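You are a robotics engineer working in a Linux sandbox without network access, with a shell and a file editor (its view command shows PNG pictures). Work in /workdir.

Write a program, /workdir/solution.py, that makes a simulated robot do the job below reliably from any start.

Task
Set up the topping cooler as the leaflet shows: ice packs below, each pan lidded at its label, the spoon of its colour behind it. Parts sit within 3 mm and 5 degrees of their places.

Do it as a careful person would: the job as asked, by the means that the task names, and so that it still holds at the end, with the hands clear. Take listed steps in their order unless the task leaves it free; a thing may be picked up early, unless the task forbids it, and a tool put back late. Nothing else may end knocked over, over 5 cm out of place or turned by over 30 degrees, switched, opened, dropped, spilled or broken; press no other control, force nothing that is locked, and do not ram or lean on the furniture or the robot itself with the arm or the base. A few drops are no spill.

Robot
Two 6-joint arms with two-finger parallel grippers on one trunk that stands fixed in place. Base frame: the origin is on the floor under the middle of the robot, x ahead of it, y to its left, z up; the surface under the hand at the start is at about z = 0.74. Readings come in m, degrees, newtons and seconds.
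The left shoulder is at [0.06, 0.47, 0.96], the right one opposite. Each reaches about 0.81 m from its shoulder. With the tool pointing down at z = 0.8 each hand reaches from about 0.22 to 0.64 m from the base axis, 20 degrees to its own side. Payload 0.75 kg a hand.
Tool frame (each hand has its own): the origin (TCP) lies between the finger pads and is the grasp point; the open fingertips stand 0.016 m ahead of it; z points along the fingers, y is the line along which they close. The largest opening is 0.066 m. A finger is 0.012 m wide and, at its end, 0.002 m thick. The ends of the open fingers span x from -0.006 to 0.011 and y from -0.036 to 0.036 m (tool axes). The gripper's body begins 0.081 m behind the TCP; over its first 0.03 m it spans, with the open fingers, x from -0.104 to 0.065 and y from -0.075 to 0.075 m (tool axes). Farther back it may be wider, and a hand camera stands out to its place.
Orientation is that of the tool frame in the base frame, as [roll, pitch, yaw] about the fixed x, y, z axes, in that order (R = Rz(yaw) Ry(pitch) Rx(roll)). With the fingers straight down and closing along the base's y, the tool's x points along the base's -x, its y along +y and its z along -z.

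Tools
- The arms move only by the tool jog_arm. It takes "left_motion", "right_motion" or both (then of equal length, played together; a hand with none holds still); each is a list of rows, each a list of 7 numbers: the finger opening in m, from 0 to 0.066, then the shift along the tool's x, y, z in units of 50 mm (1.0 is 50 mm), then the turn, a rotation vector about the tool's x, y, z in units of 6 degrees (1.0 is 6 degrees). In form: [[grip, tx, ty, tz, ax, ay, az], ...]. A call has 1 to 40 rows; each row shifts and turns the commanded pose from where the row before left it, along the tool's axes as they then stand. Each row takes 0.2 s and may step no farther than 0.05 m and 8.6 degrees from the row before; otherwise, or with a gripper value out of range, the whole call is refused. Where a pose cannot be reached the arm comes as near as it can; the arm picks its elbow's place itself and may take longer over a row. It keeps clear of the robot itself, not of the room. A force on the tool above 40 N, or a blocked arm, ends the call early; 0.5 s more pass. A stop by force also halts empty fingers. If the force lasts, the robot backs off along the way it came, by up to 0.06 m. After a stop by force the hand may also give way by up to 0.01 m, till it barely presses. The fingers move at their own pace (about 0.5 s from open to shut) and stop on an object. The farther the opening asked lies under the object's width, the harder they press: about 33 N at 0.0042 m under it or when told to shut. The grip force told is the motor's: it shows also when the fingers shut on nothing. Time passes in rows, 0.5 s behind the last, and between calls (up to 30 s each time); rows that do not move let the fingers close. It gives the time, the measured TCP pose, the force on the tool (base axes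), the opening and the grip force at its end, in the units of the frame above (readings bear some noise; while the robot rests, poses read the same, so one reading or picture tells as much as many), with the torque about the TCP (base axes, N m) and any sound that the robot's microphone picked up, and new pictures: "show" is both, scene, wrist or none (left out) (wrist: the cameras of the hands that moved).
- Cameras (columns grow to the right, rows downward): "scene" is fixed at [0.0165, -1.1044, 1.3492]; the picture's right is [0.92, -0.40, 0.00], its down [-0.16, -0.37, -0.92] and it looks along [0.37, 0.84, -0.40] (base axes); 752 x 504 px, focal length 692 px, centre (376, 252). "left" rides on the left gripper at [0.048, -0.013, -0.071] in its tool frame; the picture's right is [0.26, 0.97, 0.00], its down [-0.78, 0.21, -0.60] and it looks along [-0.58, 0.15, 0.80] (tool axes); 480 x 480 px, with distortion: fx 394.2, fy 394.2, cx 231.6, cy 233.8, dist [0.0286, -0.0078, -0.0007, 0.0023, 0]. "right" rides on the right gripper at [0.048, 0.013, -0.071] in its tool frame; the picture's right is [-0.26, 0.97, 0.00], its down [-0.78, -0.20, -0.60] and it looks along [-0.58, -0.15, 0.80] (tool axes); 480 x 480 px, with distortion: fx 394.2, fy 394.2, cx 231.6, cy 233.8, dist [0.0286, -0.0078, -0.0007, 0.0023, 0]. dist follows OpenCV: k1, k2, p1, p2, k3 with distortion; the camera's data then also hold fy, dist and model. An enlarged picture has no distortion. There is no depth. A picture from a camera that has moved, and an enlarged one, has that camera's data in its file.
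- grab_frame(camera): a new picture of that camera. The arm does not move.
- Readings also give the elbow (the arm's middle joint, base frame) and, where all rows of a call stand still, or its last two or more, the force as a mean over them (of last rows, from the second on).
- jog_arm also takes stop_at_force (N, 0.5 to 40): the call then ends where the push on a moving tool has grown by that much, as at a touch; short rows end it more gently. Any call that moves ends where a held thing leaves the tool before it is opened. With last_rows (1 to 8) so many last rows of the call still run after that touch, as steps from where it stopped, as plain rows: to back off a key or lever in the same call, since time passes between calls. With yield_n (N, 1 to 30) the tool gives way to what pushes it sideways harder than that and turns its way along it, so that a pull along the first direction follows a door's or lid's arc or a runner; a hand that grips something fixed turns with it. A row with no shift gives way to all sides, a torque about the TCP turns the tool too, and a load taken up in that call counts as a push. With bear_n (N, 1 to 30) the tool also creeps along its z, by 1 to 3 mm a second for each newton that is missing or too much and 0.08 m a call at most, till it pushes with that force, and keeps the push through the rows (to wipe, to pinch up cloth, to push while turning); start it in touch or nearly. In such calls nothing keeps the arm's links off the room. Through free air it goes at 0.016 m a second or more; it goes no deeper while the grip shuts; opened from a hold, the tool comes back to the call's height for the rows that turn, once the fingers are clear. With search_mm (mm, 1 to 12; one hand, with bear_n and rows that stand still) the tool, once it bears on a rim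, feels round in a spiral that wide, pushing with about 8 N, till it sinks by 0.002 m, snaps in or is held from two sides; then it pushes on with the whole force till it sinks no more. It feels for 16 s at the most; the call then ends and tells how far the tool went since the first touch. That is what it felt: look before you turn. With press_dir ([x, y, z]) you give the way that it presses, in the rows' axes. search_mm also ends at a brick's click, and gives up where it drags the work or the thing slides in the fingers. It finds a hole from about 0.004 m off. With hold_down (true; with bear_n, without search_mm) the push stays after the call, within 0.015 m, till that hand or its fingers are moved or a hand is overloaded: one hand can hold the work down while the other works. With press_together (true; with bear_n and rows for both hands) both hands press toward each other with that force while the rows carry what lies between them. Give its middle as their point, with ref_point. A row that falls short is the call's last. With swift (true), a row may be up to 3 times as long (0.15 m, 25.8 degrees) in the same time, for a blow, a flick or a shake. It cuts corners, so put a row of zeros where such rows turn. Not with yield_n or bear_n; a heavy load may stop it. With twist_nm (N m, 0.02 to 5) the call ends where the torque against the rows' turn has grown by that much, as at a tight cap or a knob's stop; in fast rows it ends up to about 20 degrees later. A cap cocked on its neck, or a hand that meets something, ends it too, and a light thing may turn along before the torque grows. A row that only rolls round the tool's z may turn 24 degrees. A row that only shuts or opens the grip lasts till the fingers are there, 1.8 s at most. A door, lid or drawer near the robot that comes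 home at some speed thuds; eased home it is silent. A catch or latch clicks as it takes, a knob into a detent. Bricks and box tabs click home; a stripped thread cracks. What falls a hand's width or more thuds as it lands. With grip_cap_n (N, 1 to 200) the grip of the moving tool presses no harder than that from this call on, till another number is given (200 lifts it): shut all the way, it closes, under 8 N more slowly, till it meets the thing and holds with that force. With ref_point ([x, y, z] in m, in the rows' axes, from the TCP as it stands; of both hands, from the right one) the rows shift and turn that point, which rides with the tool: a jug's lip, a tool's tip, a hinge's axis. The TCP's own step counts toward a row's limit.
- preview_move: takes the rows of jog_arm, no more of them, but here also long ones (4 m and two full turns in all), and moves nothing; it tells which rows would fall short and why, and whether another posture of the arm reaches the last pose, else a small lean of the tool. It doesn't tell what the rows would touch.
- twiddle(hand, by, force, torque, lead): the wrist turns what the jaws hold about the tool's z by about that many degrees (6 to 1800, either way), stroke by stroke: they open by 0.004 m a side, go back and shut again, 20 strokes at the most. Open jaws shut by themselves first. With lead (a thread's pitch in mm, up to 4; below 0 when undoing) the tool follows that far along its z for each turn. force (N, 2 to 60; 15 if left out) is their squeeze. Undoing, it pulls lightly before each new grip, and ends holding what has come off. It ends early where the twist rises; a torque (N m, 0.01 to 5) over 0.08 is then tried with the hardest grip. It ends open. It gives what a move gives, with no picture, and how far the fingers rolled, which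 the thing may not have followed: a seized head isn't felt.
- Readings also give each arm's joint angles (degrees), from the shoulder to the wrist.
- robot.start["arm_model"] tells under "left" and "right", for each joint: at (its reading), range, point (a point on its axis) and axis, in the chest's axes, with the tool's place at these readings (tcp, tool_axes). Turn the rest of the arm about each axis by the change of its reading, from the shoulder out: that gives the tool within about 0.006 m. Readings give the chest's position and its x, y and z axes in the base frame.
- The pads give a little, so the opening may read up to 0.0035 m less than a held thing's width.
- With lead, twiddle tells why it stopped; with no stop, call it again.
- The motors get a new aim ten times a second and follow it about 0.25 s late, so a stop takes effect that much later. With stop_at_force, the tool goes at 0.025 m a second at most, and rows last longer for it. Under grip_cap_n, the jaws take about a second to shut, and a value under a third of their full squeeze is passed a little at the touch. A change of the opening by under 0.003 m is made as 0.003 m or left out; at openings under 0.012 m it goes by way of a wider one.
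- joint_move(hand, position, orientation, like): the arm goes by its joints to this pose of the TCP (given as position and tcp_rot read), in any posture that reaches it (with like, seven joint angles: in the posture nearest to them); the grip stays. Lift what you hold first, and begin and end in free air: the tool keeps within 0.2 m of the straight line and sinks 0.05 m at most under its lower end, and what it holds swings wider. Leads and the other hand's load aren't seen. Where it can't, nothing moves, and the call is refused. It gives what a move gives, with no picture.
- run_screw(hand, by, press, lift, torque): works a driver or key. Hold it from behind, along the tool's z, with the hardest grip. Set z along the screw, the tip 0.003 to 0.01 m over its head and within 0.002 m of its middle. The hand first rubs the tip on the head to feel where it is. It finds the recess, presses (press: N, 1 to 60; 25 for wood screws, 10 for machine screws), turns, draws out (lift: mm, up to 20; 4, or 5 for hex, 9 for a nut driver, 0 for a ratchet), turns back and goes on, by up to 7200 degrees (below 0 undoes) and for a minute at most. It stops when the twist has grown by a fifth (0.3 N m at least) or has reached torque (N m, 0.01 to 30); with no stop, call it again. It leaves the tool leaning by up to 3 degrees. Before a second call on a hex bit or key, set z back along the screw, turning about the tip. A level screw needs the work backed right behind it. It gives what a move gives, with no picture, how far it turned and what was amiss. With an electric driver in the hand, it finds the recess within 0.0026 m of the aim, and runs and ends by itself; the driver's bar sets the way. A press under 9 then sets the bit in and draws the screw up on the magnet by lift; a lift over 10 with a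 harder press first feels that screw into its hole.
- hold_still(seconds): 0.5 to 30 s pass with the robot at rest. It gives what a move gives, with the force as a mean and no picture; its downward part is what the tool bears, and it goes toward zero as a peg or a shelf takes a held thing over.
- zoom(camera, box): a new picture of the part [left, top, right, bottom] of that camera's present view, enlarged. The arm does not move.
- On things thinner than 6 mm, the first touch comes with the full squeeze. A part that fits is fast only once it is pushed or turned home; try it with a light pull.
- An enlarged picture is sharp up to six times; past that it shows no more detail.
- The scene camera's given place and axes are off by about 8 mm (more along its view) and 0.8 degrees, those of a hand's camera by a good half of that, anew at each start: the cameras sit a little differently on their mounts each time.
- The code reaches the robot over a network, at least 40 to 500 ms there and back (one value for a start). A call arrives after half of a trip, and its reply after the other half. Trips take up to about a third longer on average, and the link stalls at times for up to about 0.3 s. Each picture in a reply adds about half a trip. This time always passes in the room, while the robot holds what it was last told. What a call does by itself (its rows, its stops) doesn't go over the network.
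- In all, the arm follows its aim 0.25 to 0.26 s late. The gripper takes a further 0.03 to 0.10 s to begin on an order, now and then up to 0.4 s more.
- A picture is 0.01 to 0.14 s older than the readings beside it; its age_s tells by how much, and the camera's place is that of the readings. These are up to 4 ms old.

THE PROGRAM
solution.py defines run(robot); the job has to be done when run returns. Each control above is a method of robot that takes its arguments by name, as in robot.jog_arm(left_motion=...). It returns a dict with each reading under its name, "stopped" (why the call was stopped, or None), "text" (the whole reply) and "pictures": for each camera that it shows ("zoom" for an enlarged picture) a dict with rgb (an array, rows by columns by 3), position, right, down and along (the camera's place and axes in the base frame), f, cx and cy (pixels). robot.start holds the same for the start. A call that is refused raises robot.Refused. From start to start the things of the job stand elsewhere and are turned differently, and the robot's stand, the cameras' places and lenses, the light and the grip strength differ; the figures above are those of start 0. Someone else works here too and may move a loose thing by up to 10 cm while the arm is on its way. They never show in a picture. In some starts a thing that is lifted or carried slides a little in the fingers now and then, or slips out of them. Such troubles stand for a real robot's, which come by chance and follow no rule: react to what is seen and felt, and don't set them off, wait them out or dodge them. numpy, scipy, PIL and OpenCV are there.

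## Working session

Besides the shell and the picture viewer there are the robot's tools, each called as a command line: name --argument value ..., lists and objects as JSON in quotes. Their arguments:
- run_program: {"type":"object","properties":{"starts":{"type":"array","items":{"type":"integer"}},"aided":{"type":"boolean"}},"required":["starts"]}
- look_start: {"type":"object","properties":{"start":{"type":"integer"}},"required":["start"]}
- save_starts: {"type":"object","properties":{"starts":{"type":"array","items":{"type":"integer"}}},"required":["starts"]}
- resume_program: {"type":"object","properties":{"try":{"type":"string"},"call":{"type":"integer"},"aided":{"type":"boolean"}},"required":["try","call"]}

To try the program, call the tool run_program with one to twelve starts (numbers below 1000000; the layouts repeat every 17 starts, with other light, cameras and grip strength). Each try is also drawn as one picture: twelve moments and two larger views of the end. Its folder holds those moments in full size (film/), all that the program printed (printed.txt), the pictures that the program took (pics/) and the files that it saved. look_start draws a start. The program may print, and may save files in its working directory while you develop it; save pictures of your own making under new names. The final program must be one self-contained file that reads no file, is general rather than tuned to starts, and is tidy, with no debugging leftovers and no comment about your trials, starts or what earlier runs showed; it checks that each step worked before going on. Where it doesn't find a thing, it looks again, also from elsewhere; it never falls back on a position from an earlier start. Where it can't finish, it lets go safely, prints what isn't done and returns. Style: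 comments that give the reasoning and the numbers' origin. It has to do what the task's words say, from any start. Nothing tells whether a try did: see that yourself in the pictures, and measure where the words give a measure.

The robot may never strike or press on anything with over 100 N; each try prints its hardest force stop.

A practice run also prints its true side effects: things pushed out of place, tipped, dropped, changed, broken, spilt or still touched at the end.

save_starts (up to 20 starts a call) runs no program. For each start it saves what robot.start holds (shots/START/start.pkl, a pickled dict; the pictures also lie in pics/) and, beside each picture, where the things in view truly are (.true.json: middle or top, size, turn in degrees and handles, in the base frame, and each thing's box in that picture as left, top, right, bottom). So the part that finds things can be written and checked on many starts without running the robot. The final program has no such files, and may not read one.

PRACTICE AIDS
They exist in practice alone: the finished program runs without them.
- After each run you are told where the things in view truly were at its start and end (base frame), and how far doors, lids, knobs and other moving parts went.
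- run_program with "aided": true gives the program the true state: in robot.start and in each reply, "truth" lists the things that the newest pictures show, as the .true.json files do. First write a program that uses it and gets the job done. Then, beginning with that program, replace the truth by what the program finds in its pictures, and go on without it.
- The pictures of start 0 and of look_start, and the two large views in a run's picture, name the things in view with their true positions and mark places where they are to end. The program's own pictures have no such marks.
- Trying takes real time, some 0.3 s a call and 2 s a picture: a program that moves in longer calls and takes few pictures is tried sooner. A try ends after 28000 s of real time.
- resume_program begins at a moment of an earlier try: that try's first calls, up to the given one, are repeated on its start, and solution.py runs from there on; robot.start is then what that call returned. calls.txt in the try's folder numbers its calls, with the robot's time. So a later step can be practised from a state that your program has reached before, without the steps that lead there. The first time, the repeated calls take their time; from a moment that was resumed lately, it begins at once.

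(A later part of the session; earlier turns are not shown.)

```bash
cd /workdir && cat src/p1_geometry.py src/p2_shapes.py
```

```text
"""Sets up the topping cooler in the leaflet's order: ice packs, frame, pans, lids, spoons.

The joint readings are off by degrees, while the parts have about a millimetre of play.  So the
program first calibrates both arms on the cooler, and from then on measures every part by fitting
its edges to the pictures: before it is taken, in the fingers, and after it is let go.  Neither arm
reaches all places; a part that has to change hands or grip is set down on a free spot in between.

Lengths are in m and angles in rad, except in the drawings of the parts and the hand (mm).  The
parts' sizes were measured with the cameras; the robot's are those of its description.
"""
import copy
import itertools
from collections import namedtuple

import cv2
import numpy as np
from scipy.linalg import block_diag
from scipy.spatial import ConvexHull, cKDTree
from scipy.spatial.transform import Rotation

MM, DEG = 1e-3, np.pi / 180
TABLE = 0.74        # height of the counter
OPEN = 0.066        # widest opening of the fingers
UP = np.array([0.0, 0.0, 1.0])


class Trouble(Exception):
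    """A step could not be done; the text says which."""


class Lost(Trouble):
    """A thing is not where it was thought to be."""

    def __init__(self, thing, how='is not where it was'):
        super().__init__(f'the {thing.name} {how}')
        self.thing = thing


# ---------------------------------------------------------------------------- poses

def pose(position=(0, 0, 0), rotation=np.eye(3)):
    T = np.eye(4)
    T[:3, :3], T[:3, 3] = rotation, position
    return T


def inv(T):
    return pose(-T[:3, :3].T @ T[:3, 3], T[:3, :3].T)


def apply(T, points):
    return np.asarray(points) @ T[:3, :3].T + T[:3, 3]


def unit(v):
    v = np.asarray(v, float)
    return v / np.maximum(np.linalg.norm(v, axis=-1, keepdims=True), 1e-12)


def rot(vector):
    return cv2.Rodrigues(np.asarray(vector, float))[0]


def rotvec(R):
    return Rotation.from_matrix(R).as_rotvec()


def rot_y(a):
    c, s = np.cos(a), np.sin(a)
    return np.array([[c, 0, s], [0, 1, 0], [-s, 0, c]])


def rot_z(a):
    c, s = np.cos(a), np.sin(a)
    return np.array([[c, -s, 0], [s, c, 0], [0, 0, 1]])


def twist(d):
    """The pose for a shift d[:3] and a turn d[3:]."""
    return pose(d[:3], rot(d[3:]))


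def between(A, B):
    """Shift and turn from pose A to pose B, in the axes of A."""
    D = inv(A) @ B
    return np.r_[D[:3, 3], rotvec(D[:3, :3])]


def shifted(T, shift):
    return pose(T[:3, 3] + shift, T[:3, :3])


def on_table(x, y, yaw):
    return pose((x, y, TABLE), rot_z(yaw))


def yaw_of(T):
    return np.arctan2(-T[0, 1], T[1, 1])


def lean(heading, tilt):
    """Tool axes with the fingers down, then leaning by tilt toward heading; they close level."""
    return rot_z(heading) @ rot_y(-tilt) @ np.diag([-1.0, 1, -1])


def sigmas(mm, degrees):
    """Six standard deviations from mm and degrees (each one number or three)."""
    return np.r_[np.ones(3) * mm * MM, np.ones(3) * degrees * DEG]


def box_distance(points, boxes):
    """Signed distance of each point from the nearest of the boxes [[low, high], ...]."""
    d = np.abs(points[:, None] - boxes.mean(1)) - (boxes[:, 1] - boxes[:, 0]) / 2
    return (np.linalg.norm(np.maximum(d, 0), axis=2) + np.minimum(d.max(2), 0)).min(1)


def behind_boxes(points, eye, boxes, grow):
    """Which points are hidden from the eye by the boxes, each grown by that much."""
    boxes = boxes[((boxes[:, 1] - boxes[:, 0]) > -2 * grow).all(1)]
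    ray = (eye - points)[:, None]
    ray[np.abs(ray) < 1e-9] = 1e-9
    a, b = (boxes[:, 0] - grow - points[:, None]) / ray, (boxes[:, 1] + grow - points[:, None]) / ray
    enter, leave = np.minimum(a, b).max(2), np.maximum(a, b).min(2)
    return ((enter < leave) & (leave > 0) & (enter < 1)).any(1)


def corners(low, high):
    return np.array(list(itertools.product(*zip(low, high))), float).reshape(2, 2, 2, 3)


def skin(block, spacing):
    """Points on the faces of a block that is given by its 2 x 2 x 2 corners."""
    counts = [int(np.linalg.norm(np.diff(block, axis=k), axis=-1).max() / spacing) + 2 for k in range(3)]
    t = np.stack(np.meshgrid(*[np.linspace(0, 1, n) for n in counts]), -1).reshape(-1, 3)
    t = t[((t == 0) | (t == 1)).any(1)]
    w = np.stack([1 - t, t], -1)
    return np.einsum('ni,nj,nk,ijkx->nx', w[:, 0], w[:, 1], w[:, 2], block)


# ---------------------------------------------------------------------------- drawings of the parts

# How the colour just inside an edge differs from that just outside, as a direction in RGB.
ANY, LIGHT, DARK, PALE, CYAN = (0, 0, 0), (1, 1, 1), (-1, -1, -1), (0.2, 0.5, 1), (-1, 0.2, 0.6)
PITCH = 79          # mm from one label, pan or spoon slot to the next
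WELL = -14          # mm from the cooler's middle to the middle of its well
SLOTS = 76          # mm from the cooler's middle back to the spoon slots
FLOOR, SLOT_FLOOR, LEDGE, RIM = 12, 16, 58, 72      # heights in the cooler, mm


class Shape:
    """A part's straight edges (for the cameras) and solid boxes (for hiding and for clearance).

    The origin is the middle of the part's underside.  Each edge has the normals of its two faces,
    and shows as 'outline', 'crease', 'both', or as a 'mark' painted on the first face.
    """

    def __init__(self, roundness=0.4):
        self.roundness = roundness * MM     # how far the edges lie inside the boxes
        self.edges, self.boxes = [], []

    def edge(self, a, b, face, side, show='outline', radius=0, tint=ANY):
        self.edges.append((np.multiply(a, MM), np.multiply(b, MM), unit(face), unit(side),
                           show, radius * MM, unit(tint)))

    def ring(self, x, y, hx, hy, z, up=1, out=1, cut=1, sides='xXyY', slope=0, bevel=0, **kind):
        """Level edges of a rectangle, of a top or underside (up), of a block or a hole (out)."""
        for name in sides:
            s = 1 if name.isupper() else -1
            if name in 'xX':
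                a, b, n = (x + s * hx, y - hy + cut, z), (x + s * hx, y + hy - cut, z), (s, 0, 0)
            else:
                a, b, n = (x - hx + cut, y + s * hy, z), (x + hx - cut, y + s * hy, z), (0, s, 0)
            n = np.multiply(n, out)
            self.edge(a, b, up * UP + bevel * n, n + slope * up * UP, **kind)

    def posts(self, x, y, hx, hy, low, high, radius=0, ends=(-1, 1), **kind):
        """Upright edges of a block."""
        for a, b in itertools.product(ends, (-1, 1)):
            foot = (x + a * (hx - radius), y + b * (hy - radius))
            self.edge((*foot, low), (*foot, high), (a, 0, 0), (0, b, 0), radius=radius, **kind)

    def hull(self, points):
        """The edges of a faceted convex body."""
        hull = ConvexHull(points)
        normals = hull.equations[:, :3]
        for i, k in itertools.product(range(len(normals)), range(3)):
            j = hull.neighbors[i, k]
            if i < j and normals[i] @ normals[j] < np.cos(3 * DEG):
                self.edge(*hull.points[np.delete(hull.simplices[i], k)], normals[i], normals[j])

    def box(self, x, y, hx, hy, low, high):
        self.boxes.append(np.array([[x - hx, y - hy, low], [x + hx, y + hy, high]]) * MM)

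    def done(self):
        self.a, self.b, self.face, self.side, self.show, self.radius, self.tint = map(np.array, zip(*self.edges))
        self.boxes = np.array(self.boxes).reshape(-1, 2, 3)
        if len(self.boxes):
            self.bounds = np.array([self.boxes[:, 0].min(0), self.boxes[:, 1].max(0)])
            self.middle = self.bounds.mean(0)
            self.size = np.linalg.norm(self.bounds[1] - self.bounds[0])
            self.corners = corners(*self.bounds).reshape(8, 3)
            self.skin = np.concatenate([skin(corners(*b), 14 * MM) for b in self.boxes])
        return self


def draw_cooler():
    """The labels face -x."""
    s = Shape()
    s.ring(WELL, 0, 76, 131, RIM, cut=8, sides='xyY', tint=DARK)
    s.ring(WELL, 0, 76, 131, RIM, cut=8, sides='xyY', show='crease', tint=LIGHT)
    s.ring(WELL, 0, 68, 123, RIM, out=-1, cut=6, tint=LIGHT)
    s.ring(WELL, 0, 66, 121, RIM - 2, out=-1, cut=6, show='crease', tint=LIGHT, bevel=1)
    s.ring(WELL, 0, 60, 115, LEDGE, out=-1, cut=8, show='both', tint=LIGHT)
    s.ring(WELL, 0, 72.7, 127.7, 0, up=-1, cut=8, sides='xyY', slope=-0.3, tint=DARK)
    s.posts(WELL, 0, 76, 131, 12, 70, radius=6, tint=DARK)
    s.ring(SLOTS, 0, 14, 110, RIM, sides='XyY', cut=2, tint=DARK)
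    s.posts(SLOTS, 0, 14, 110, 2, 70, ends=(1,), tint=DARK)
    for y in (-PITCH, 0, PITCH):
        s.ring(SLOTS, y, 6.6, 14.6, RIM, out=-1, show='both', tint=LIGHT)
        # A label is 70 x 35 with a white field of 66.5 x 14.4.
        for (w, h, tint), k in itertools.product(((35, 17.5, ANY), (33.2, 7.2, LIGHT)), (-1, 1)):
            x, z = -90.7, 44.8
            s.edge((x, y - w + 1, z + k * h), (x, y + w - 1, z + k * h), (-1, 0, 0), (0, 0, k), 'mark', tint=tint)
            s.edge((x, y + k * w, z - h + 1), (x, y + k * w, z + h - 1), (-1, 0, 0), (0, k, 0), 'mark', tint=tint)
    ribs = [(WELL + a * 31.5, b * 58, 3, 40) for a in (-1, 1) for b in (-1, 1)] + [(WELL, 0, 30, 4)]
    for x, y, hx, hy in ribs:
        s.ring(x, y, hx - 1.5, hy - 1.5, FLOOR + 6, slope=1, cut=0.5, tint=LIGHT)
        s.ring(x, y, hx, hy, FLOOR + 4, bevel=1, cut=0.5, show='both', tint=LIGHT)
        s.box(x, y, hx, hy, FLOOR, FLOOR + 6)
    for k in (-1, 1):
        s.box(WELL + k * 71.5, 0, 4.5, 131, 10, RIM)
        s.box(WELL, k * 126.5, 76, 4.5, 10, RIM)
        s.box(WELL + k * 66.5, 0, 6.5, 128, 0, LEDGE)
        s.box(WELL, k * 121.5, 73, 6.5, 0, LEDGE)
    s.box(SLOTS, 0, 14, 110, 0, RIM)
    s.box(WELL, 0, 73, 128, 0, FLOOR)
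    return s.done()


def draw_ice():
    s = Shape(roundness=2)
    s.ring(0, 0, 48.5, 23, 16, cut=2, radius=4, tint=CYAN)
    s.ring(0, 0, 48.5, 23, 4, up=-1, cut=2, radius=4, tint=CYAN)
    s.posts(0, 0, 52.5, 27, 4, 16, radius=5, tint=CYAN)
    s.box(0, 0, 52.5, 27, 0, 20)
    return s.done()


def draw_frame():
    s = Shape()
    s.ring(0, 0, 120, 65, 12, show='both')
    s.ring(0, 0, 120, 65, 0, up=-1)
    s.posts(0, 0, 120, 65, 1, 11)
    for x in (-PITCH, 0, PITCH):
        s.ring(x, 0, 25.4, 51.4, 12, out=-1, show='both')
        s.ring(x, 0, 25.4, 51.4, 0, up=-1, out=-1)
    for k in (-1, 1):
        s.box(0, k * 58.2, 120, 6.8, 0, 12)
        s.box(k * 112.2, 0, 7.8, 65, 0, 12)
        s.box(k * PITCH / 2, 0, 14.1, 65, 0, 12)
    return s.done()


def draw_pan():
    """A coloured collar, which rests on the frame, over a white tub."""
    s = Shape(roundness=1.6)
    s.ring(0, 0, 55, 29, 60, cut=5, show='both')
    s.ring(0, 0, 52.6, 27, 60, out=-1, cut=4, tint=LIGHT)
    s.ring(0, 0, 55, 29, 34, up=-1, cut=5)
    s.posts(0, 0, 55, 29, 36, 58, radius=5)
    s.posts(0, 0, 50, 24, 12, 32, radius=3)
    s.ring(0, 0, 48, 22, 0, up=-1, slope=-0.3, cut=5, tint=LIGHT)
    s.box(0, 0, 55, 29, 34, 60)
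    s.box(0, 0, 50, 24, 0, 36)
    return s.done()


def draw_lid():
    """A milky plate with a skirt below, which goes into the pan, and a white knob."""
    s = Shape(roundness=1.5)
    s.ring(0, 0, 55, 29, 10, cut=5, tint=PALE)
    s.ring(0, 0, 55, 29, 6, up=-1, cut=5, tint=PALE)
    s.ring(0, 0, 16, 7, 26, cut=3, show='both', tint=LIGHT)
    s.posts(0, 0, 16, 7, 11, 24, radius=3.5)
    s.ring(0, 0, 16, 7, 10, up=-1, cut=3)
    s.box(0, 0, 55, 29, 6, 10)
    s.box(0, 0, 50, 24, 0, 6)
    s.box(0, 0, 16, 7, 10, 26)
    return s.done()


def draw_spoon():
    """Standing on the tip of its oval bowl, which is open toward -x; the handle has cut corners."""
    s = Shape(roundness=1.5)
    sections = ((2.8, 4.5, 130), (4.9, 6.8, 126), (4.8, 5.75, 49.3), (2.1, 2.6, 37.7))
    s.hull([(a * u * x, b * v * y, z) for x, y, z in sections for a in (-1, 1) for b in (-1, 1)
            for u, v in ((1, 0.8), (0.8, 1))])
    s.hull([(x, 13.1 * size * np.sin(a), 20 - 20.2 * size * np.cos(a))
            for x, size in ((-5.1, 1), (0.9, 0.85), (4.9, 0.39)) for a in np.arange(16) * np.pi / 8])
    s.box(0, 0, 4.9, 6.4, 44, 130)
    s.box(-3.7, 0, 1.4, 13, 0, 40)
    return s.done()


def draw_stand():
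    s = Shape()
    s.ring(0, 0, 60.2, 20.2, 50, tint=PALE)
    s.posts(0, 0, 60.2, 20.2, 7, 49, tint=PALE)
    s.ring(0, 0, 65, 28, 0, up=-1)
    s.ring(0, 0, 65, 28, 5)
    for x in (-45, 0, 45):
        s.ring(x, 0, 6.6, 14.4, 50, out=-1, show='both', tint=LIGHT)
    s.box(0, 0, 60, 20, 0, 50)
    s.box(0, 0, 65, 28, 0, 5)
    return s.done()


def draw_leaflet():
    """A board that faces -x and leans back; for clearance it is a flight of steps."""
    s = Shape(roundness=40)
    foot, top = np.array([-95.0, 0, 3]), np.array([49.0, 0, 273])
    slant, half = top - foot, np.array([0, 210, 0])
    face = np.cross(slant, half)
    s.edge(foot - half, foot + half, face, -slant, 'mark', tint=PALE)
    s.edge(top - half, top + half, face, slant, 'mark')
    for k in (-1, 1):
        s.edge(foot + k * half, top + k * half, face, k * half, 'mark', tint=PALE)
    for t in np.arange(12) / 12:
        x = foot[0] + t * slant[0]
        s.box((x + 97) / 2, 0, (97 - x) / 2, 210, 0, (t + 1 / 12) * top[2])
    return s.done()


def finger_point(side, opening, depth, across, outer):
    """A point (mm, tool axes) on a long edge of a finger, depth mm behind its tip.

    The tips stand 16 mm ahead of the TCP.  The tapers are those of the fingers' outlines in the
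    hand cameras.
    """
    width = 4.9 + depth * (0.228 if outer else 0.337)
    thickness = 2.55 + 0.365 * min(depth, 52) if outer else 0.089 * depth
    return np.array([2.25 + across * width, side * (opening / MM / 2 + 0.17 + thickness), 16 - depth])


def draw_fingers(opening):
    """The three edges of each finger that make its outline in its own hand's camera."""
    s = Shape()
    for side in (-1, 1):
        def at(*where):
            return finger_point(side, opening, *where)
        facing = (1, 0, -1)
        s.edge(at(2, -1, False), at(45, -1, False), facing, (0, -side, 0), 'mark', tint=DARK)
        s.edge(at(2, 1, True), at(28, 1, True), facing, (1, side, 1), 'mark', tint=DARK)
        s.edge(at(0, -0.8, False), at(0, 0.8, False), facing, (0, -side, 1), 'mark', tint=DARK)
    return s.done()


# In the order in which they rest on each other.
SHAPES = {'leaflet': draw_leaflet(), 'stand': draw_stand(), 'cooler': draw_cooler(), 'ice pack': draw_ice(),
          'frame': draw_frame(), 'pan': draw_pan(), 'lid': draw_lid(), 'spoon': draw_spoon()}
```

```bash
cd /workdir && cat src/p3_belief.py src/p4_vision.py src/p5_arm.py
```

```text
# ---------------------------------------------------------------------------- estimation

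class Unknown:
    """Six estimated numbers: a pose (corrected in its own axes) or six joint angles."""

    def __init__(self, value, index):
        self.value, self.index = value, index

    def plus(self, d):
        return self.value + d if self.value.ndim == 1 else self.value @ twist(d)


class Belief:
    """A Kalman filter over the arms' errors, the cameras' mounts and the things' poses."""

    # What is left of a picture's pose when all else is right: the readings' own unsteadiness.
    JITTER = np.diag(sigmas(0.12, 0.04) ** 2)

    def __init__(self):
        self.cov, self.unknowns = np.zeros((0, 0)), []

    def new(self, value, sigma):
        unknown = Unknown(value, np.arange(6) + len(self.cov))
        self.cov = block_diag(self.cov, np.diag(np.square(sigma)))
        self.unknowns.append(unknown)
        return unknown

    def forget(self, unknown, sigma, about=np.eye(4), keep=0.0):
        """Let an unknown change by sigma, keeping that share of what is known of it.

        For a pose, sigma holds in the axes and about the origin of the frame 'about'.
        """
        R, p = about[:3, :3], about[:3, 3]
        A = np.block([[R, np.cross(p, R.T).T], [np.zeros((3, 3)), R]])
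        self.cov[unknown.index] *= keep
        self.cov[:, unknown.index] *= keep
        self.cov[np.ix_(unknown.index, unknown.index)] += A @ np.diag(np.square(sigma)) @ A.T

    def snapshot(self):
        return self.cov.copy(), [(unknown, unknown.value) for unknown in self.unknowns]

    def restore(self, snapshot):
        self.cov, self.unknowns = snapshot[0].copy(), [unknown for unknown, _ in snapshot[1]]
        for unknown, value in snapshot[1]:
            unknown.value = value

    def linearise(self, model, unknowns):
        """The pose that model() gives, and how it changes with everything estimated."""
        M, J = model(), np.zeros((6, len(self.cov)))
        back = inv(M)
        for unknown in unknowns:
            saved = unknown.value
            for column, d in zip(unknown.index, np.eye(6) * 1e-5):
                unknown.value = unknown.plus(d)
                D = back @ model()
                J[:, column] = np.array([*D[:3, 3], D[2, 1], D[0, 2], D[1, 0]]) / 1e-5
                unknown.value = saved
        return M, J

    def expect(self, model, unknowns):
        M, J = self.linearise(model, unknowns)
        return M, J @ self.cov @ J.T + self.JITTER

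    def fuse(self, model, unknowns, found, information):
        """Take in a fit.  It has weighed the expectation already, so the state is moved onto it."""
        saved = [u.value for u in self.unknowns]
        step = np.zeros(len(self.cov))
        for _ in range(3):
            M, J = self.linearise(model, unknowns)
            PJ = self.cov @ J.T
            C = J @ PJ + self.JITTER
            step = PJ @ np.linalg.solve(C, between(M, found) + J @ step)
            for unknown, value in zip(self.unknowns, saved):
                unknown.value = value
                unknown.value = unknown.plus(step[unknown.index])
        self.cov -= PJ @ np.linalg.solve(np.eye(6) + information @ C, information) @ PJ.T
        self.cov = (self.cov + self.cov.T) / 2


# ---------------------------------------------------------------------------- pictures

Samples = namedtuple('Samples', 'edge point pixel normal tint')
Fit = namedtuple('Fit', 'pose information support count')


def camera_pose(picture):
    u, _, v = np.linalg.svd(np.c_[picture['right'], picture['down'], picture['along']])
    return pose(picture['position'], u @ v)


class View:
    """An undistorted picture, with the camera's name and both arms' readings at its time."""

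    def __init__(self, picture, camera, readings):
        self.camera, self.readings = camera, readings
        self.depth = self.classes = None        # worked out when first needed
        rgb, self.f = picture['rgb'], picture['f']
        self.centre = np.array([picture['cx'], picture['cy']]) - 0.5    # given from the pixel's corner
        self.size = np.array(rgb.shape[1::-1])
        if 'dist' in picture:
            ideal = np.array([[self.f, 0, self.centre[0]], [0, self.f, self.centre[1]], [0, 0, 1]])
            lens = ideal.copy()
            lens[1, 1] = picture.get('fy', self.f)
            maps = cv2.initUndistortRectifyMap(lens, np.array(picture['dist'], float), None, ideal,
                                               rgb.shape[1::-1], cv2.CV_32FC1)
            rgb = cv2.remap(rgb, *maps, cv2.INTER_CUBIC, borderMode=cv2.BORDER_REPLICATE)
        self.image = cv2.GaussianBlur(rgb.astype(np.float32), (0, 0), 0.7)
        # Most of any picture is plain surface, so the median slope is that of the grain.
        slope = np.linalg.norm(self.image[::3, 2:] - self.image[::3, :-2], axis=2) / 2
        self.grain = max(float(np.median(slope)), 0.6)

    def project(self, points):
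        """Pixels of points that are given in the camera's axes."""
        return points[..., :2] / np.maximum(points[..., 2:], 1e-3) * self.f + self.centre

    def colours(self, pixels, image=None):
        pixels = pixels.astype(np.float32)
        return cv2.remap(self.image if image is None else image, pixels[..., 0], pixels[..., 1],
                         cv2.INTER_LINEAR, borderMode=cv2.BORDER_REPLICATE)

    def inside(self, points, border=4):
        pixel = self.project(points)
        return (points[..., 2] > 0.02) & (pixel > border).all(-1) & (pixel < self.size - 1 - border).all(-1)


def edge_samples(shape, view, M, visible, spacing=7):
    """Points every few pixels along the edges that should show when the shape is at M in the camera."""
    eye = inv(M)[:3, 3]
    sight = unit(eye - (shape.a + shape.b) / 2)
    face, side = (sight * shape.face).sum(1), (sight * shape.side).sum(1)
    outline, crease = (face > 0) != (side > 0), (face > 0.1) & (side > 0.1)
    shows = np.select([shape.show == 'mark', shape.show == 'outline', shape.show == 'crease'],
                      [face > 0.15, outline, crease], outline | crease)
    length = np.linalg.norm(view.project(apply(M, shape.a)) - view.project(apply(M, shape.b)), axis=1)
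    counts = np.where(shows, np.clip(length / spacing, 1, 80), 0).astype(int)
    edge = np.repeat(np.arange(len(counts)), counts)
    t = np.concatenate([(np.arange(n) + 0.5) / max(n, 1) for n in counts])
    run = (shape.b - shape.a)[edge]
    point = shape.a[edge] + run * t[:, None]
    # Outward, as the camera sees it: a rounded edge shows one radius that way from its axis.
    outward = unit(np.cross(run, eye - point))
    flat = ((shape.show == 'mark') | ~outline)[:, None]
    outward *= np.sign((outward * np.where(flat, shape.side, shape.face + shape.side)[edge]).sum(1))[:, None]
    point = point + outward * shape.radius[edge, None]
    keep = view.inside(apply(M, point)) & ~behind_boxes(point, eye, shape.boxes, -shape.roundness)
    keep[keep] = visible(apply(M, point[keep]))
    edge, point, run, outward = edge[keep], point[keep], run[keep], outward[keep]
    pixel = view.project(apply(M, point))
    normal = unit(view.project(apply(M, point + unit(run) * MM)) - pixel)[:, ::-1] * (-1, 1)
    normal *= np.sign(((view.project(apply(M, point + outward * MM)) - pixel) * normal).sum(1))[:, None]
    return Samples(edge, point, pixel, normal, shape.tint[edge])


def edge_jacobian(view, M, samples):
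    """How far each sample moves across its edge, in pixels, as the shape shifts and turns."""
    p, n = apply(M, samples.point), samples.normal
    g = (np.c_[n, -(n * p[:, :2]).sum(1) / p[:, 2]] * view.f / p[:, 2:]) @ M[:3, :3]
    return np.c_[g, np.cross(samples.point, g)]


def edge_peaks(view, samples, reach):
    """For each sample and each pixel within reach across its edge: how sure an edge is there
    (0 to 1), and its exact offset."""
    steps = np.arange(-reach - 2, reach + 3)
    line = samples.pixel[:, None] + steps[:, None] * samples.normal[:, None]
    along = (samples.normal[:, ::-1] * (1, -1))[:, None]
    profile = sum(view.colours(line + k * along) for k in (-2, 0, 2)) / 3
    drop = (profile[:, :-2] - profile[:, 2:]) / 2
    slope = np.where(samples.tint.any(1)[:, None], np.maximum((drop * samples.tint[:, None]).sum(2), 0),
                     np.linalg.norm(drop, axis=2))
    before, here, after = slope[:, :-2], slope[:, 1:-1], slope[:, 2:]
    excess = np.maximum(here - 1.3 * view.grain, 0) * ((here >= before) & (here > after))
    exact = steps[2:-2] + np.clip((before - after) / 2 / np.minimum(before - 2 * here + after, -1e-6), -1, 1)
    return excess / (excess + 3 + 2 * view.grain), exact


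def search_edges(shape, view, M, cov, visible):
    """The pose within the expected scatter at which most of the shape's edges meet edges.

    Parts have parallel edges a few mm apart, which trap a plain descent.  So a crowd of guesses
    climbs on the edge evidence, first smeared widely, then ever less.
    """
    samples = edge_samples(shape, view, M, visible, spacing=11)
    if len(samples.edge) < 8:
        return M, 0
    J = edge_jacobian(view, M, samples)
    scatter = np.sqrt(np.einsum('ij,jk,ik->i', J, cov, J).mean())
    if scatter < 0.9:
        return M, 0
    reach = int(min(4 * scatter + 4, 130))
    evidence = edge_peaks(view, samples, reach)[0].astype(np.float32)
    weight = np.bincount(samples.edge)[samples.edge] ** -0.5       # short edges count too
    weight /= weight.sum()
    rng, precision = np.random.default_rng(0), np.linalg.inv(cov)
    crowd = rng.standard_normal((1200, 6)) @ np.linalg.cholesky(cov).T * rng.uniform(0.3, 1.5, (1200, 1))
    for smear in np.geomspace(max(scatter / 3, 1.3), 1.2, 4):
        field = evidence.copy()
        for k in range(1, min(int(2.5 * smear) + 1, reach)):
            faded = evidence * np.exp(-0.5 * (k / smear) ** 2)
            field[:, k:] = np.maximum(field[:, k:], faded[:, :-k])
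            field[:, :-k] = np.maximum(field[:, :-k], faded[:, k:])
        field[:, [0, -1]] = 0

        def score(guesses):
            column = np.clip(guesses @ J.T + reach + 0.5, 0, 2 * reach).astype(int)
            unlikely = np.einsum('ij,jk,ik->i', guesses, precision, guesses)
            return field[np.arange(len(J)), column] @ weight - 0.002 * unlikely

        stride = np.linalg.cholesky(np.linalg.inv(precision * 4 + (J.T * weight) @ J / smear ** 2))
        scores = score(crowd)
        for _ in range(6):
            trial = crowd + rng.standard_normal(crowd.shape) @ stride.T * rng.uniform(0.1, 0.9, (len(crowd), 1))
            trial_scores = score(trial)
            crowd = np.where((trial_scores > scores)[:, None], trial, crowd)
            scores = np.maximum(scores, trial_scores)
        best = np.argsort(-scores)[:len(crowd) // 3]
        crowd = np.tile(crowd[best], (2, 1))
    return M @ twist(crowd[0]), np.abs(J @ crowd[0]).max()


def fit_edges(shape, view, expected, cov, visible):
    """Fit a shape's pose in the camera to the picture; None if too little of it shows."""
    M, moved = search_edges(shape, view, expected, cov, visible)
    if moved > 15:      # the search is linear in the pose, so a long way needs a second go
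        M = search_edges(shape, view, M, cov / 6, visible)[0]
    precision = np.linalg.inv(cov)
    for reach in (4, 3, 2):
        samples = edge_samples(shape, view, M, visible)
        if len(samples.edge) < 12:
            return None
        evidence, exact = edge_peaks(view, samples, reach)
        pick = np.arange(len(evidence)), (evidence * np.exp(-(exact / reach) ** 2)).argmax(1)
        sure, offset = evidence[pick], exact[pick]
        # An edge is good to 0.3 pixel and its drawing to 0.15 mm, for all its samples alike: it
        # tells a place and a direction, however long it is.
        noise = np.hypot(0.3, 0.15 * MM * view.f / apply(M, samples.point)[:, 2])
        count = np.bincount(samples.edge)[samples.edge]
        J, start, d = edge_jacobian(view, M, samples), between(expected, M), np.zeros(6)
        for _ in range(4):
            miss = offset - J @ d
            weight = sure * 2 / np.maximum(count, 4) / (noise ** 2 + miss ** 2)
            information = (J.T * weight) @ J
            d = np.linalg.solve(information + precision, J.T @ (weight * offset) - precision @ start)
        M = M @ twist(d)
    support = np.average(sure * (np.abs(miss) < 0.6 + noise), weights=count ** -0.5)
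    return Fit(M, information, float(support), len(miss))


# ---------------------------------------------------------------------------- one arm

Reading = namedtuple('Reading', 'joints opening')


class Arm:
    """Kinematics, body and control of one arm.

    Joints: waist, shoulder, elbow, forearm roll, wrist pitch, wrist roll.  'Read' angles are what
    the motors tell; true angles add an offset that is fixed for a start and a small sway that
    changes as the arm moves.
    """

    UPPER, FORE, HAND = np.array([0.05955, 0, 0.3]), 0.3, 0.2       # link lengths of the arm model
    # The joints' ranges less a reserve for their lag.  The elbow is straight at 11 degrees; under
    # 30 the height of the hand can no longer be controlled to a few mm.
    LOW = np.array([-170, -98, 30, -170, -100, -170]) * DEG
    HIGH = np.array([170, 68.5, 170, 170, 122, 170]) * DEG
    SPARE = np.array([3, 3, 14, 3, 3, 3]) * DEG     # by how much they may be passed on the way
    OFFSET = np.array([0.7, 0.8, 0.8, 3.5, 3.5, 4.0]) * DEG
    SWAY = np.array([0.06, 0.08, 0.1, 0.17, 0.17, 0.17]) * DEG
    FINE = np.array([0.03, 0.04, 0.06, 0.1, 0.1, 0.15]) * DEG       # worth 0.3 mm at the part

    def __init__(self, robot, belief, name):
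        self.robot, self.belief, self.name = robot, belief, name
        self.side = 1 if name == 'left' else -1
        self.shoulder = np.array([0.06, 0.47 * self.side, 0.96])
        self.offset = belief.new(np.zeros(6), self.OFFSET)
        self.sway = belief.new(np.zeros(6), self.SWAY)
        self.joints, self.skins = None, {}
        self.sense, self.bias, self.fix = np.zeros((3, 6))
        self.note(robot.start)
        # The camera's given place on the hand, and its true one, which is off most along the view.
        self.given_mount = inv(self.read_pose(robot.start)) @ camera_pose(robot.start['pictures'][name])
        self.mount = belief.new(self.given_mount, sigmas(np.array([3, 3, 6]), 0.45))
        self.command, self.synced = self.fk(self.joints), False
        self.order, self.load, self.grip = OPEN, None, None     # opening asked for, thing held, and how

    # ---- geometry

    def frames(self, q):
        """Poses of the upper arm, the forearm and the tool."""
        upper = pose(self.shoulder, rot_z(q[0]) @ rot_y(q[1]))
        fore = upper @ pose(self.UPPER, rot_y(q[2]))
        R = fore[:3, :3] @ rot_z(q[3]) @ rot_y(q[4]) @ rot_z(q[5])
        return upper, fore, pose(fore[:3, 3] + fore[:3, 2] * self.FORE + R[:, 2] * self.HAND, R)

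    def fk(self, q):
        return self.frames(q)[2]

    def wrist(self, T):
        """The wrist's place, from the shoulder."""
        return T[:3, 3] - self.HAND * T[:3, 2] - self.shoulder

    def ik(self, T, bend):
        """Joint angles with the wrist bent down (1) or up (-1); None beyond the reach."""
        w, upper = self.wrist(T), np.linalg.norm(self.UPPER)
        d = np.linalg.norm(w)
        if not 0.05 < d < upper + self.FORE - 1e-4:
            return None
        waist, rise = np.arctan2(w[1], w[0]), np.arcsin(w[2] / d)
        at_shoulder = np.arccos((upper ** 2 + d * d - self.FORE ** 2) / (2 * upper * d))
        at_wrist = np.arccos((self.FORE ** 2 + d * d - upper ** 2) / (2 * self.FORE * d))
        shoulder = np.arctan2(self.UPPER[2], self.UPPER[0]) - rise - at_shoulder
        forearm = np.pi / 2 - rise + at_wrist
        M = (rot_z(waist) @ rot_y(forearm)).T @ T[:3, :3]
        return np.array([waist, shoulder, forearm - shoulder, np.arctan2(bend * M[1, 2], bend * M[0, 2]),
                         bend * np.arccos(np.clip(M[2, 2], -1, 1)), np.arctan2(bend * M[2, 1], -bend * M[2, 0])])

    def allowed(self, q, excess=0.0):
        read = q - self.offset.value
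        return bool((read > self.LOW - excess).all() and (read < self.HIGH + excess).all())

    def reach(self, T, bend):
        """Joint angles for working at T, or None.  A nearly straight wrist makes the rolls whirl."""
        q = self.ik(T, bend)
        return q if q is not None and self.allowed(q) and abs(q[4] - self.offset.value[4]) > 14 * DEG else None

    def finger_blocks(self, opening):
        blocks = [[[[finger_point(side, opening, depth, across, outer) for depth in span] for across in (-1, 1)]
                   for outer in (False, True)] for side in (-1, 1) for span in ((0, 14), (14, 46), (46, 70))]
        return list(np.array(blocks) * MM)

    def hand_blocks(self, opening):
        """Fingers, their carriages, the rail and its plate, the camera, the motor, the bracket
        opposite the camera, and the wrist."""
        half, y = opening / MM / 2, -13 * self.side
        boxes = [((-24, half + 4, -76), (28, half + 23, -46)), ((-24, -half - 23, -76), (28, -half - 4, -46)),
                 ((-16, -76, -101), (24, 76, -76)), ((-30, -76, -102), (36, 76, -96)),
                 ((24, y - 13, -97), (67, y + 13, -69)), ((-30, -36, -150), (36, 36, -102)),
                 ((-108, -23, -145), (-30, 23, -99)), ((-30, -36, -225), (30, 36, -150))]
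        return self.finger_blocks(opening) + [corners(*box) * MM for box in boxes]

    UPPER_BLOCK = corners((-40, -45, -30), (75, 45, 330)) * MM
    FORE_BLOCK = corners((-33, -38, -30), (33, 38, 310)) * MM
    FORE_SKIN = skin(FORE_BLOCK, 22 * MM)

    def blocks(self, q, opening):
        upper, fore, tool = self.frames(q)
        return ([apply(tool, b) for b in self.hand_blocks(opening)]
                + [apply(fore, self.FORE_BLOCK), apply(upper, self.UPPER_BLOCK)])

    def body(self, q, opening):
        """Points on hand and forearm, and the margin that each needs: none at the fingertips,
        whose place is known best, and up to 5 mm farther back."""
        key = round(opening / MM)
        if key not in self.skins:
            spacing = [8] * 6 + [14] * 6 + [20] * 2
            points = np.concatenate([skin(b, s * MM) for b, s in zip(self.hand_blocks(key * MM), spacing)])
            margin = np.r_[np.clip((4 * MM - points[:, 2]) * 0.05, 0, 5 * MM), np.full(len(self.FORE_SKIN), 5 * MM)]
            self.skins[key] = points, margin
        points, margin = self.skins[key]
        _, fore, tool = self.frames(q)
        return np.r_[apply(tool, points), apply(fore, self.FORE_SKIN)], margin

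    # ---- readings

    def read_pose(self, reply):
        R = Rotation.from_euler('xyz', reply[self.name + '_tcp_rot'], degrees=True).as_matrix()
        return pose(reply[self.name + '_position'], R)

    def note(self, reply):
        mirror = np.array([-self.side, 1, 1, -self.side, 1, -self.side])
        rough = np.array(reply[self.name + '_joint angles'])[[0, 1, 3, 4, 5, 6]] * mirror * DEG
        joints = self.refined(self.read_pose(reply), rough) + self.fix
        if self.joints is not None:
            self.unsettle(np.exp(-np.linalg.norm(joints - self.joints) / (40 * DEG)))
        self.joints, self.opening = joints, reply[self.name + '_gripper_width']

    def note_picture(self, picture):
        """A picture's pose differs from the readings by a fraction of a mm.  Things are measured
        from the pictures, so the readings are brought in line with the latest."""
        joints = self.refined(camera_pose(picture) @ inv(self.given_mount), self.joints)
        self.fix = np.clip(self.fix + joints - self.joints, -0.3 * DEG, 0.3 * DEG)
        self.joints = joints

    def refined(self, T, rough):
        """The joint readings come in steps of 0.1 degree, a mm at the tool; the pose is finer."""
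        fine = self.ik(T, np.sign(rough[4]))
        return fine if fine is not None and np.abs(fine - rough).max() < 2.5 * DEG else rough

    def unsettle(self, keep):
        self.sway.value = self.sway.value * keep
        self.belief.forget(self.sway, self.SWAY * np.sqrt(1 - keep ** 2), keep=keep)

    def true_joints(self, read=None):
        return (self.joints if read is None else read) + self.offset.value + self.sway.value

    def tool(self, read=None):
        return self.fk(self.true_joints(read))

    def pose(self, readings=None):
        return self.tool(readings and readings[self.name].joints)

    def unknowns(self):
        return [self.offset, self.sway]

    def bend(self):
        return 1 if self.true_joints()[4] >= 0 else -1

    # ---- control

    def lag(self, q):
        """How far each joint's command must lead the joint.

        A joint sticks within a band that widens and sinks with the weight it carries, so the
        lead depends on the way it turns.  What this misses is learnt as bias.
        """
        _, fore, tool = self.frames(q)
        out = rot_z(q[0])[:, 0]
        elbow, wrist = (fore[:3, 3] - self.shoulder) @ out, self.wrist(tool) @ out
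        hand = 0.063 * tool[:3, 2] @ out
        weight = np.array([0, 0.75 * elbow + 1.05 * wrist + hand, 1.05 * (wrist - elbow) + hand, 0, 0, 0])   # kg m
        band = np.array([0.27, 0, 0, 0.17, 0.12, 0.4]) + np.array([0, 1.17, 1.3, 0, 0, 0]) * np.abs(weight)
        return (self.sense * band - 1.88 * weight) * DEG + self.bias

    def rows_to(self, aim):
        """Rows from the present command to a new one, within a row's limits of 0.05 m and 8.6 degrees."""
        step = between(self.command, aim)
        n = int(max(np.linalg.norm(step[:3]) / 0.045, np.linalg.norm(step[3:]) / (8 * DEG))) + 1
        self.command = aim
        return [[self.order, *(rot(step[3:] * k / n).T @ step[:3] / n / 0.05), *(step[3:] / n / (6 * DEG))]
                for k in range(n)]

    def rows_along(self, path):
        error, turning_point, rows = self.offset.value + self.sway.value, self.true_joints(), []
        for q in path:
            turned = np.abs(q - turning_point) > self.FINE
            self.sense = np.where(turned, np.sign(q - turning_point), self.sense)
            turning_point = np.where(turned, q, turning_point)
            rows += self.rows_to(self.fk(q - error + self.lag(q)))
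        return rows

    def learn(self, goal, gain):
        """Correct the lead by a share of what is missing at the goal."""
        missing = np.clip(goal - self.true_joints(), -1.5 * DEG, 1.5 * DEG)
        self.bias = np.clip(self.bias + gain * missing, -3 * DEG, 3 * DEG)

    def marks(self):
        """The points, in tool axes, whose places count: the load's corners, else the fingertips."""
        if self.load:
            return apply(self.load.estimate.value, self.load.shape.corners)
        return np.array([[0, -self.opening / 2, 16 * MM], [0, self.opening / 2, 16 * MM]])

    def miss(self, T, q):
        """For each mark, the way from posture q to the tool pose T.  Height counts half, as the
        parts' play is sideways."""
        return (apply(T, self.marks()) - apply(self.fk(q), self.marks())) * (1, 1, 0.5)

    def corrected(self, T):
        """The posture that brings the marks to T with little turning.  Each turn brings new scatter,
        so one that moves the marks by under 20 mm a radian is not worth making."""
        q = self.true_joints()
        miss = self.miss(T, q)
        J = np.array([(miss - self.miss(T, q + d)).ravel() / 1e-5 for d in np.eye(6) * 1e-5])
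        return q + np.linalg.solve(J @ J.T + len(miss) * 0.02 ** 2 * np.eye(6), J @ miss.ravel())
```

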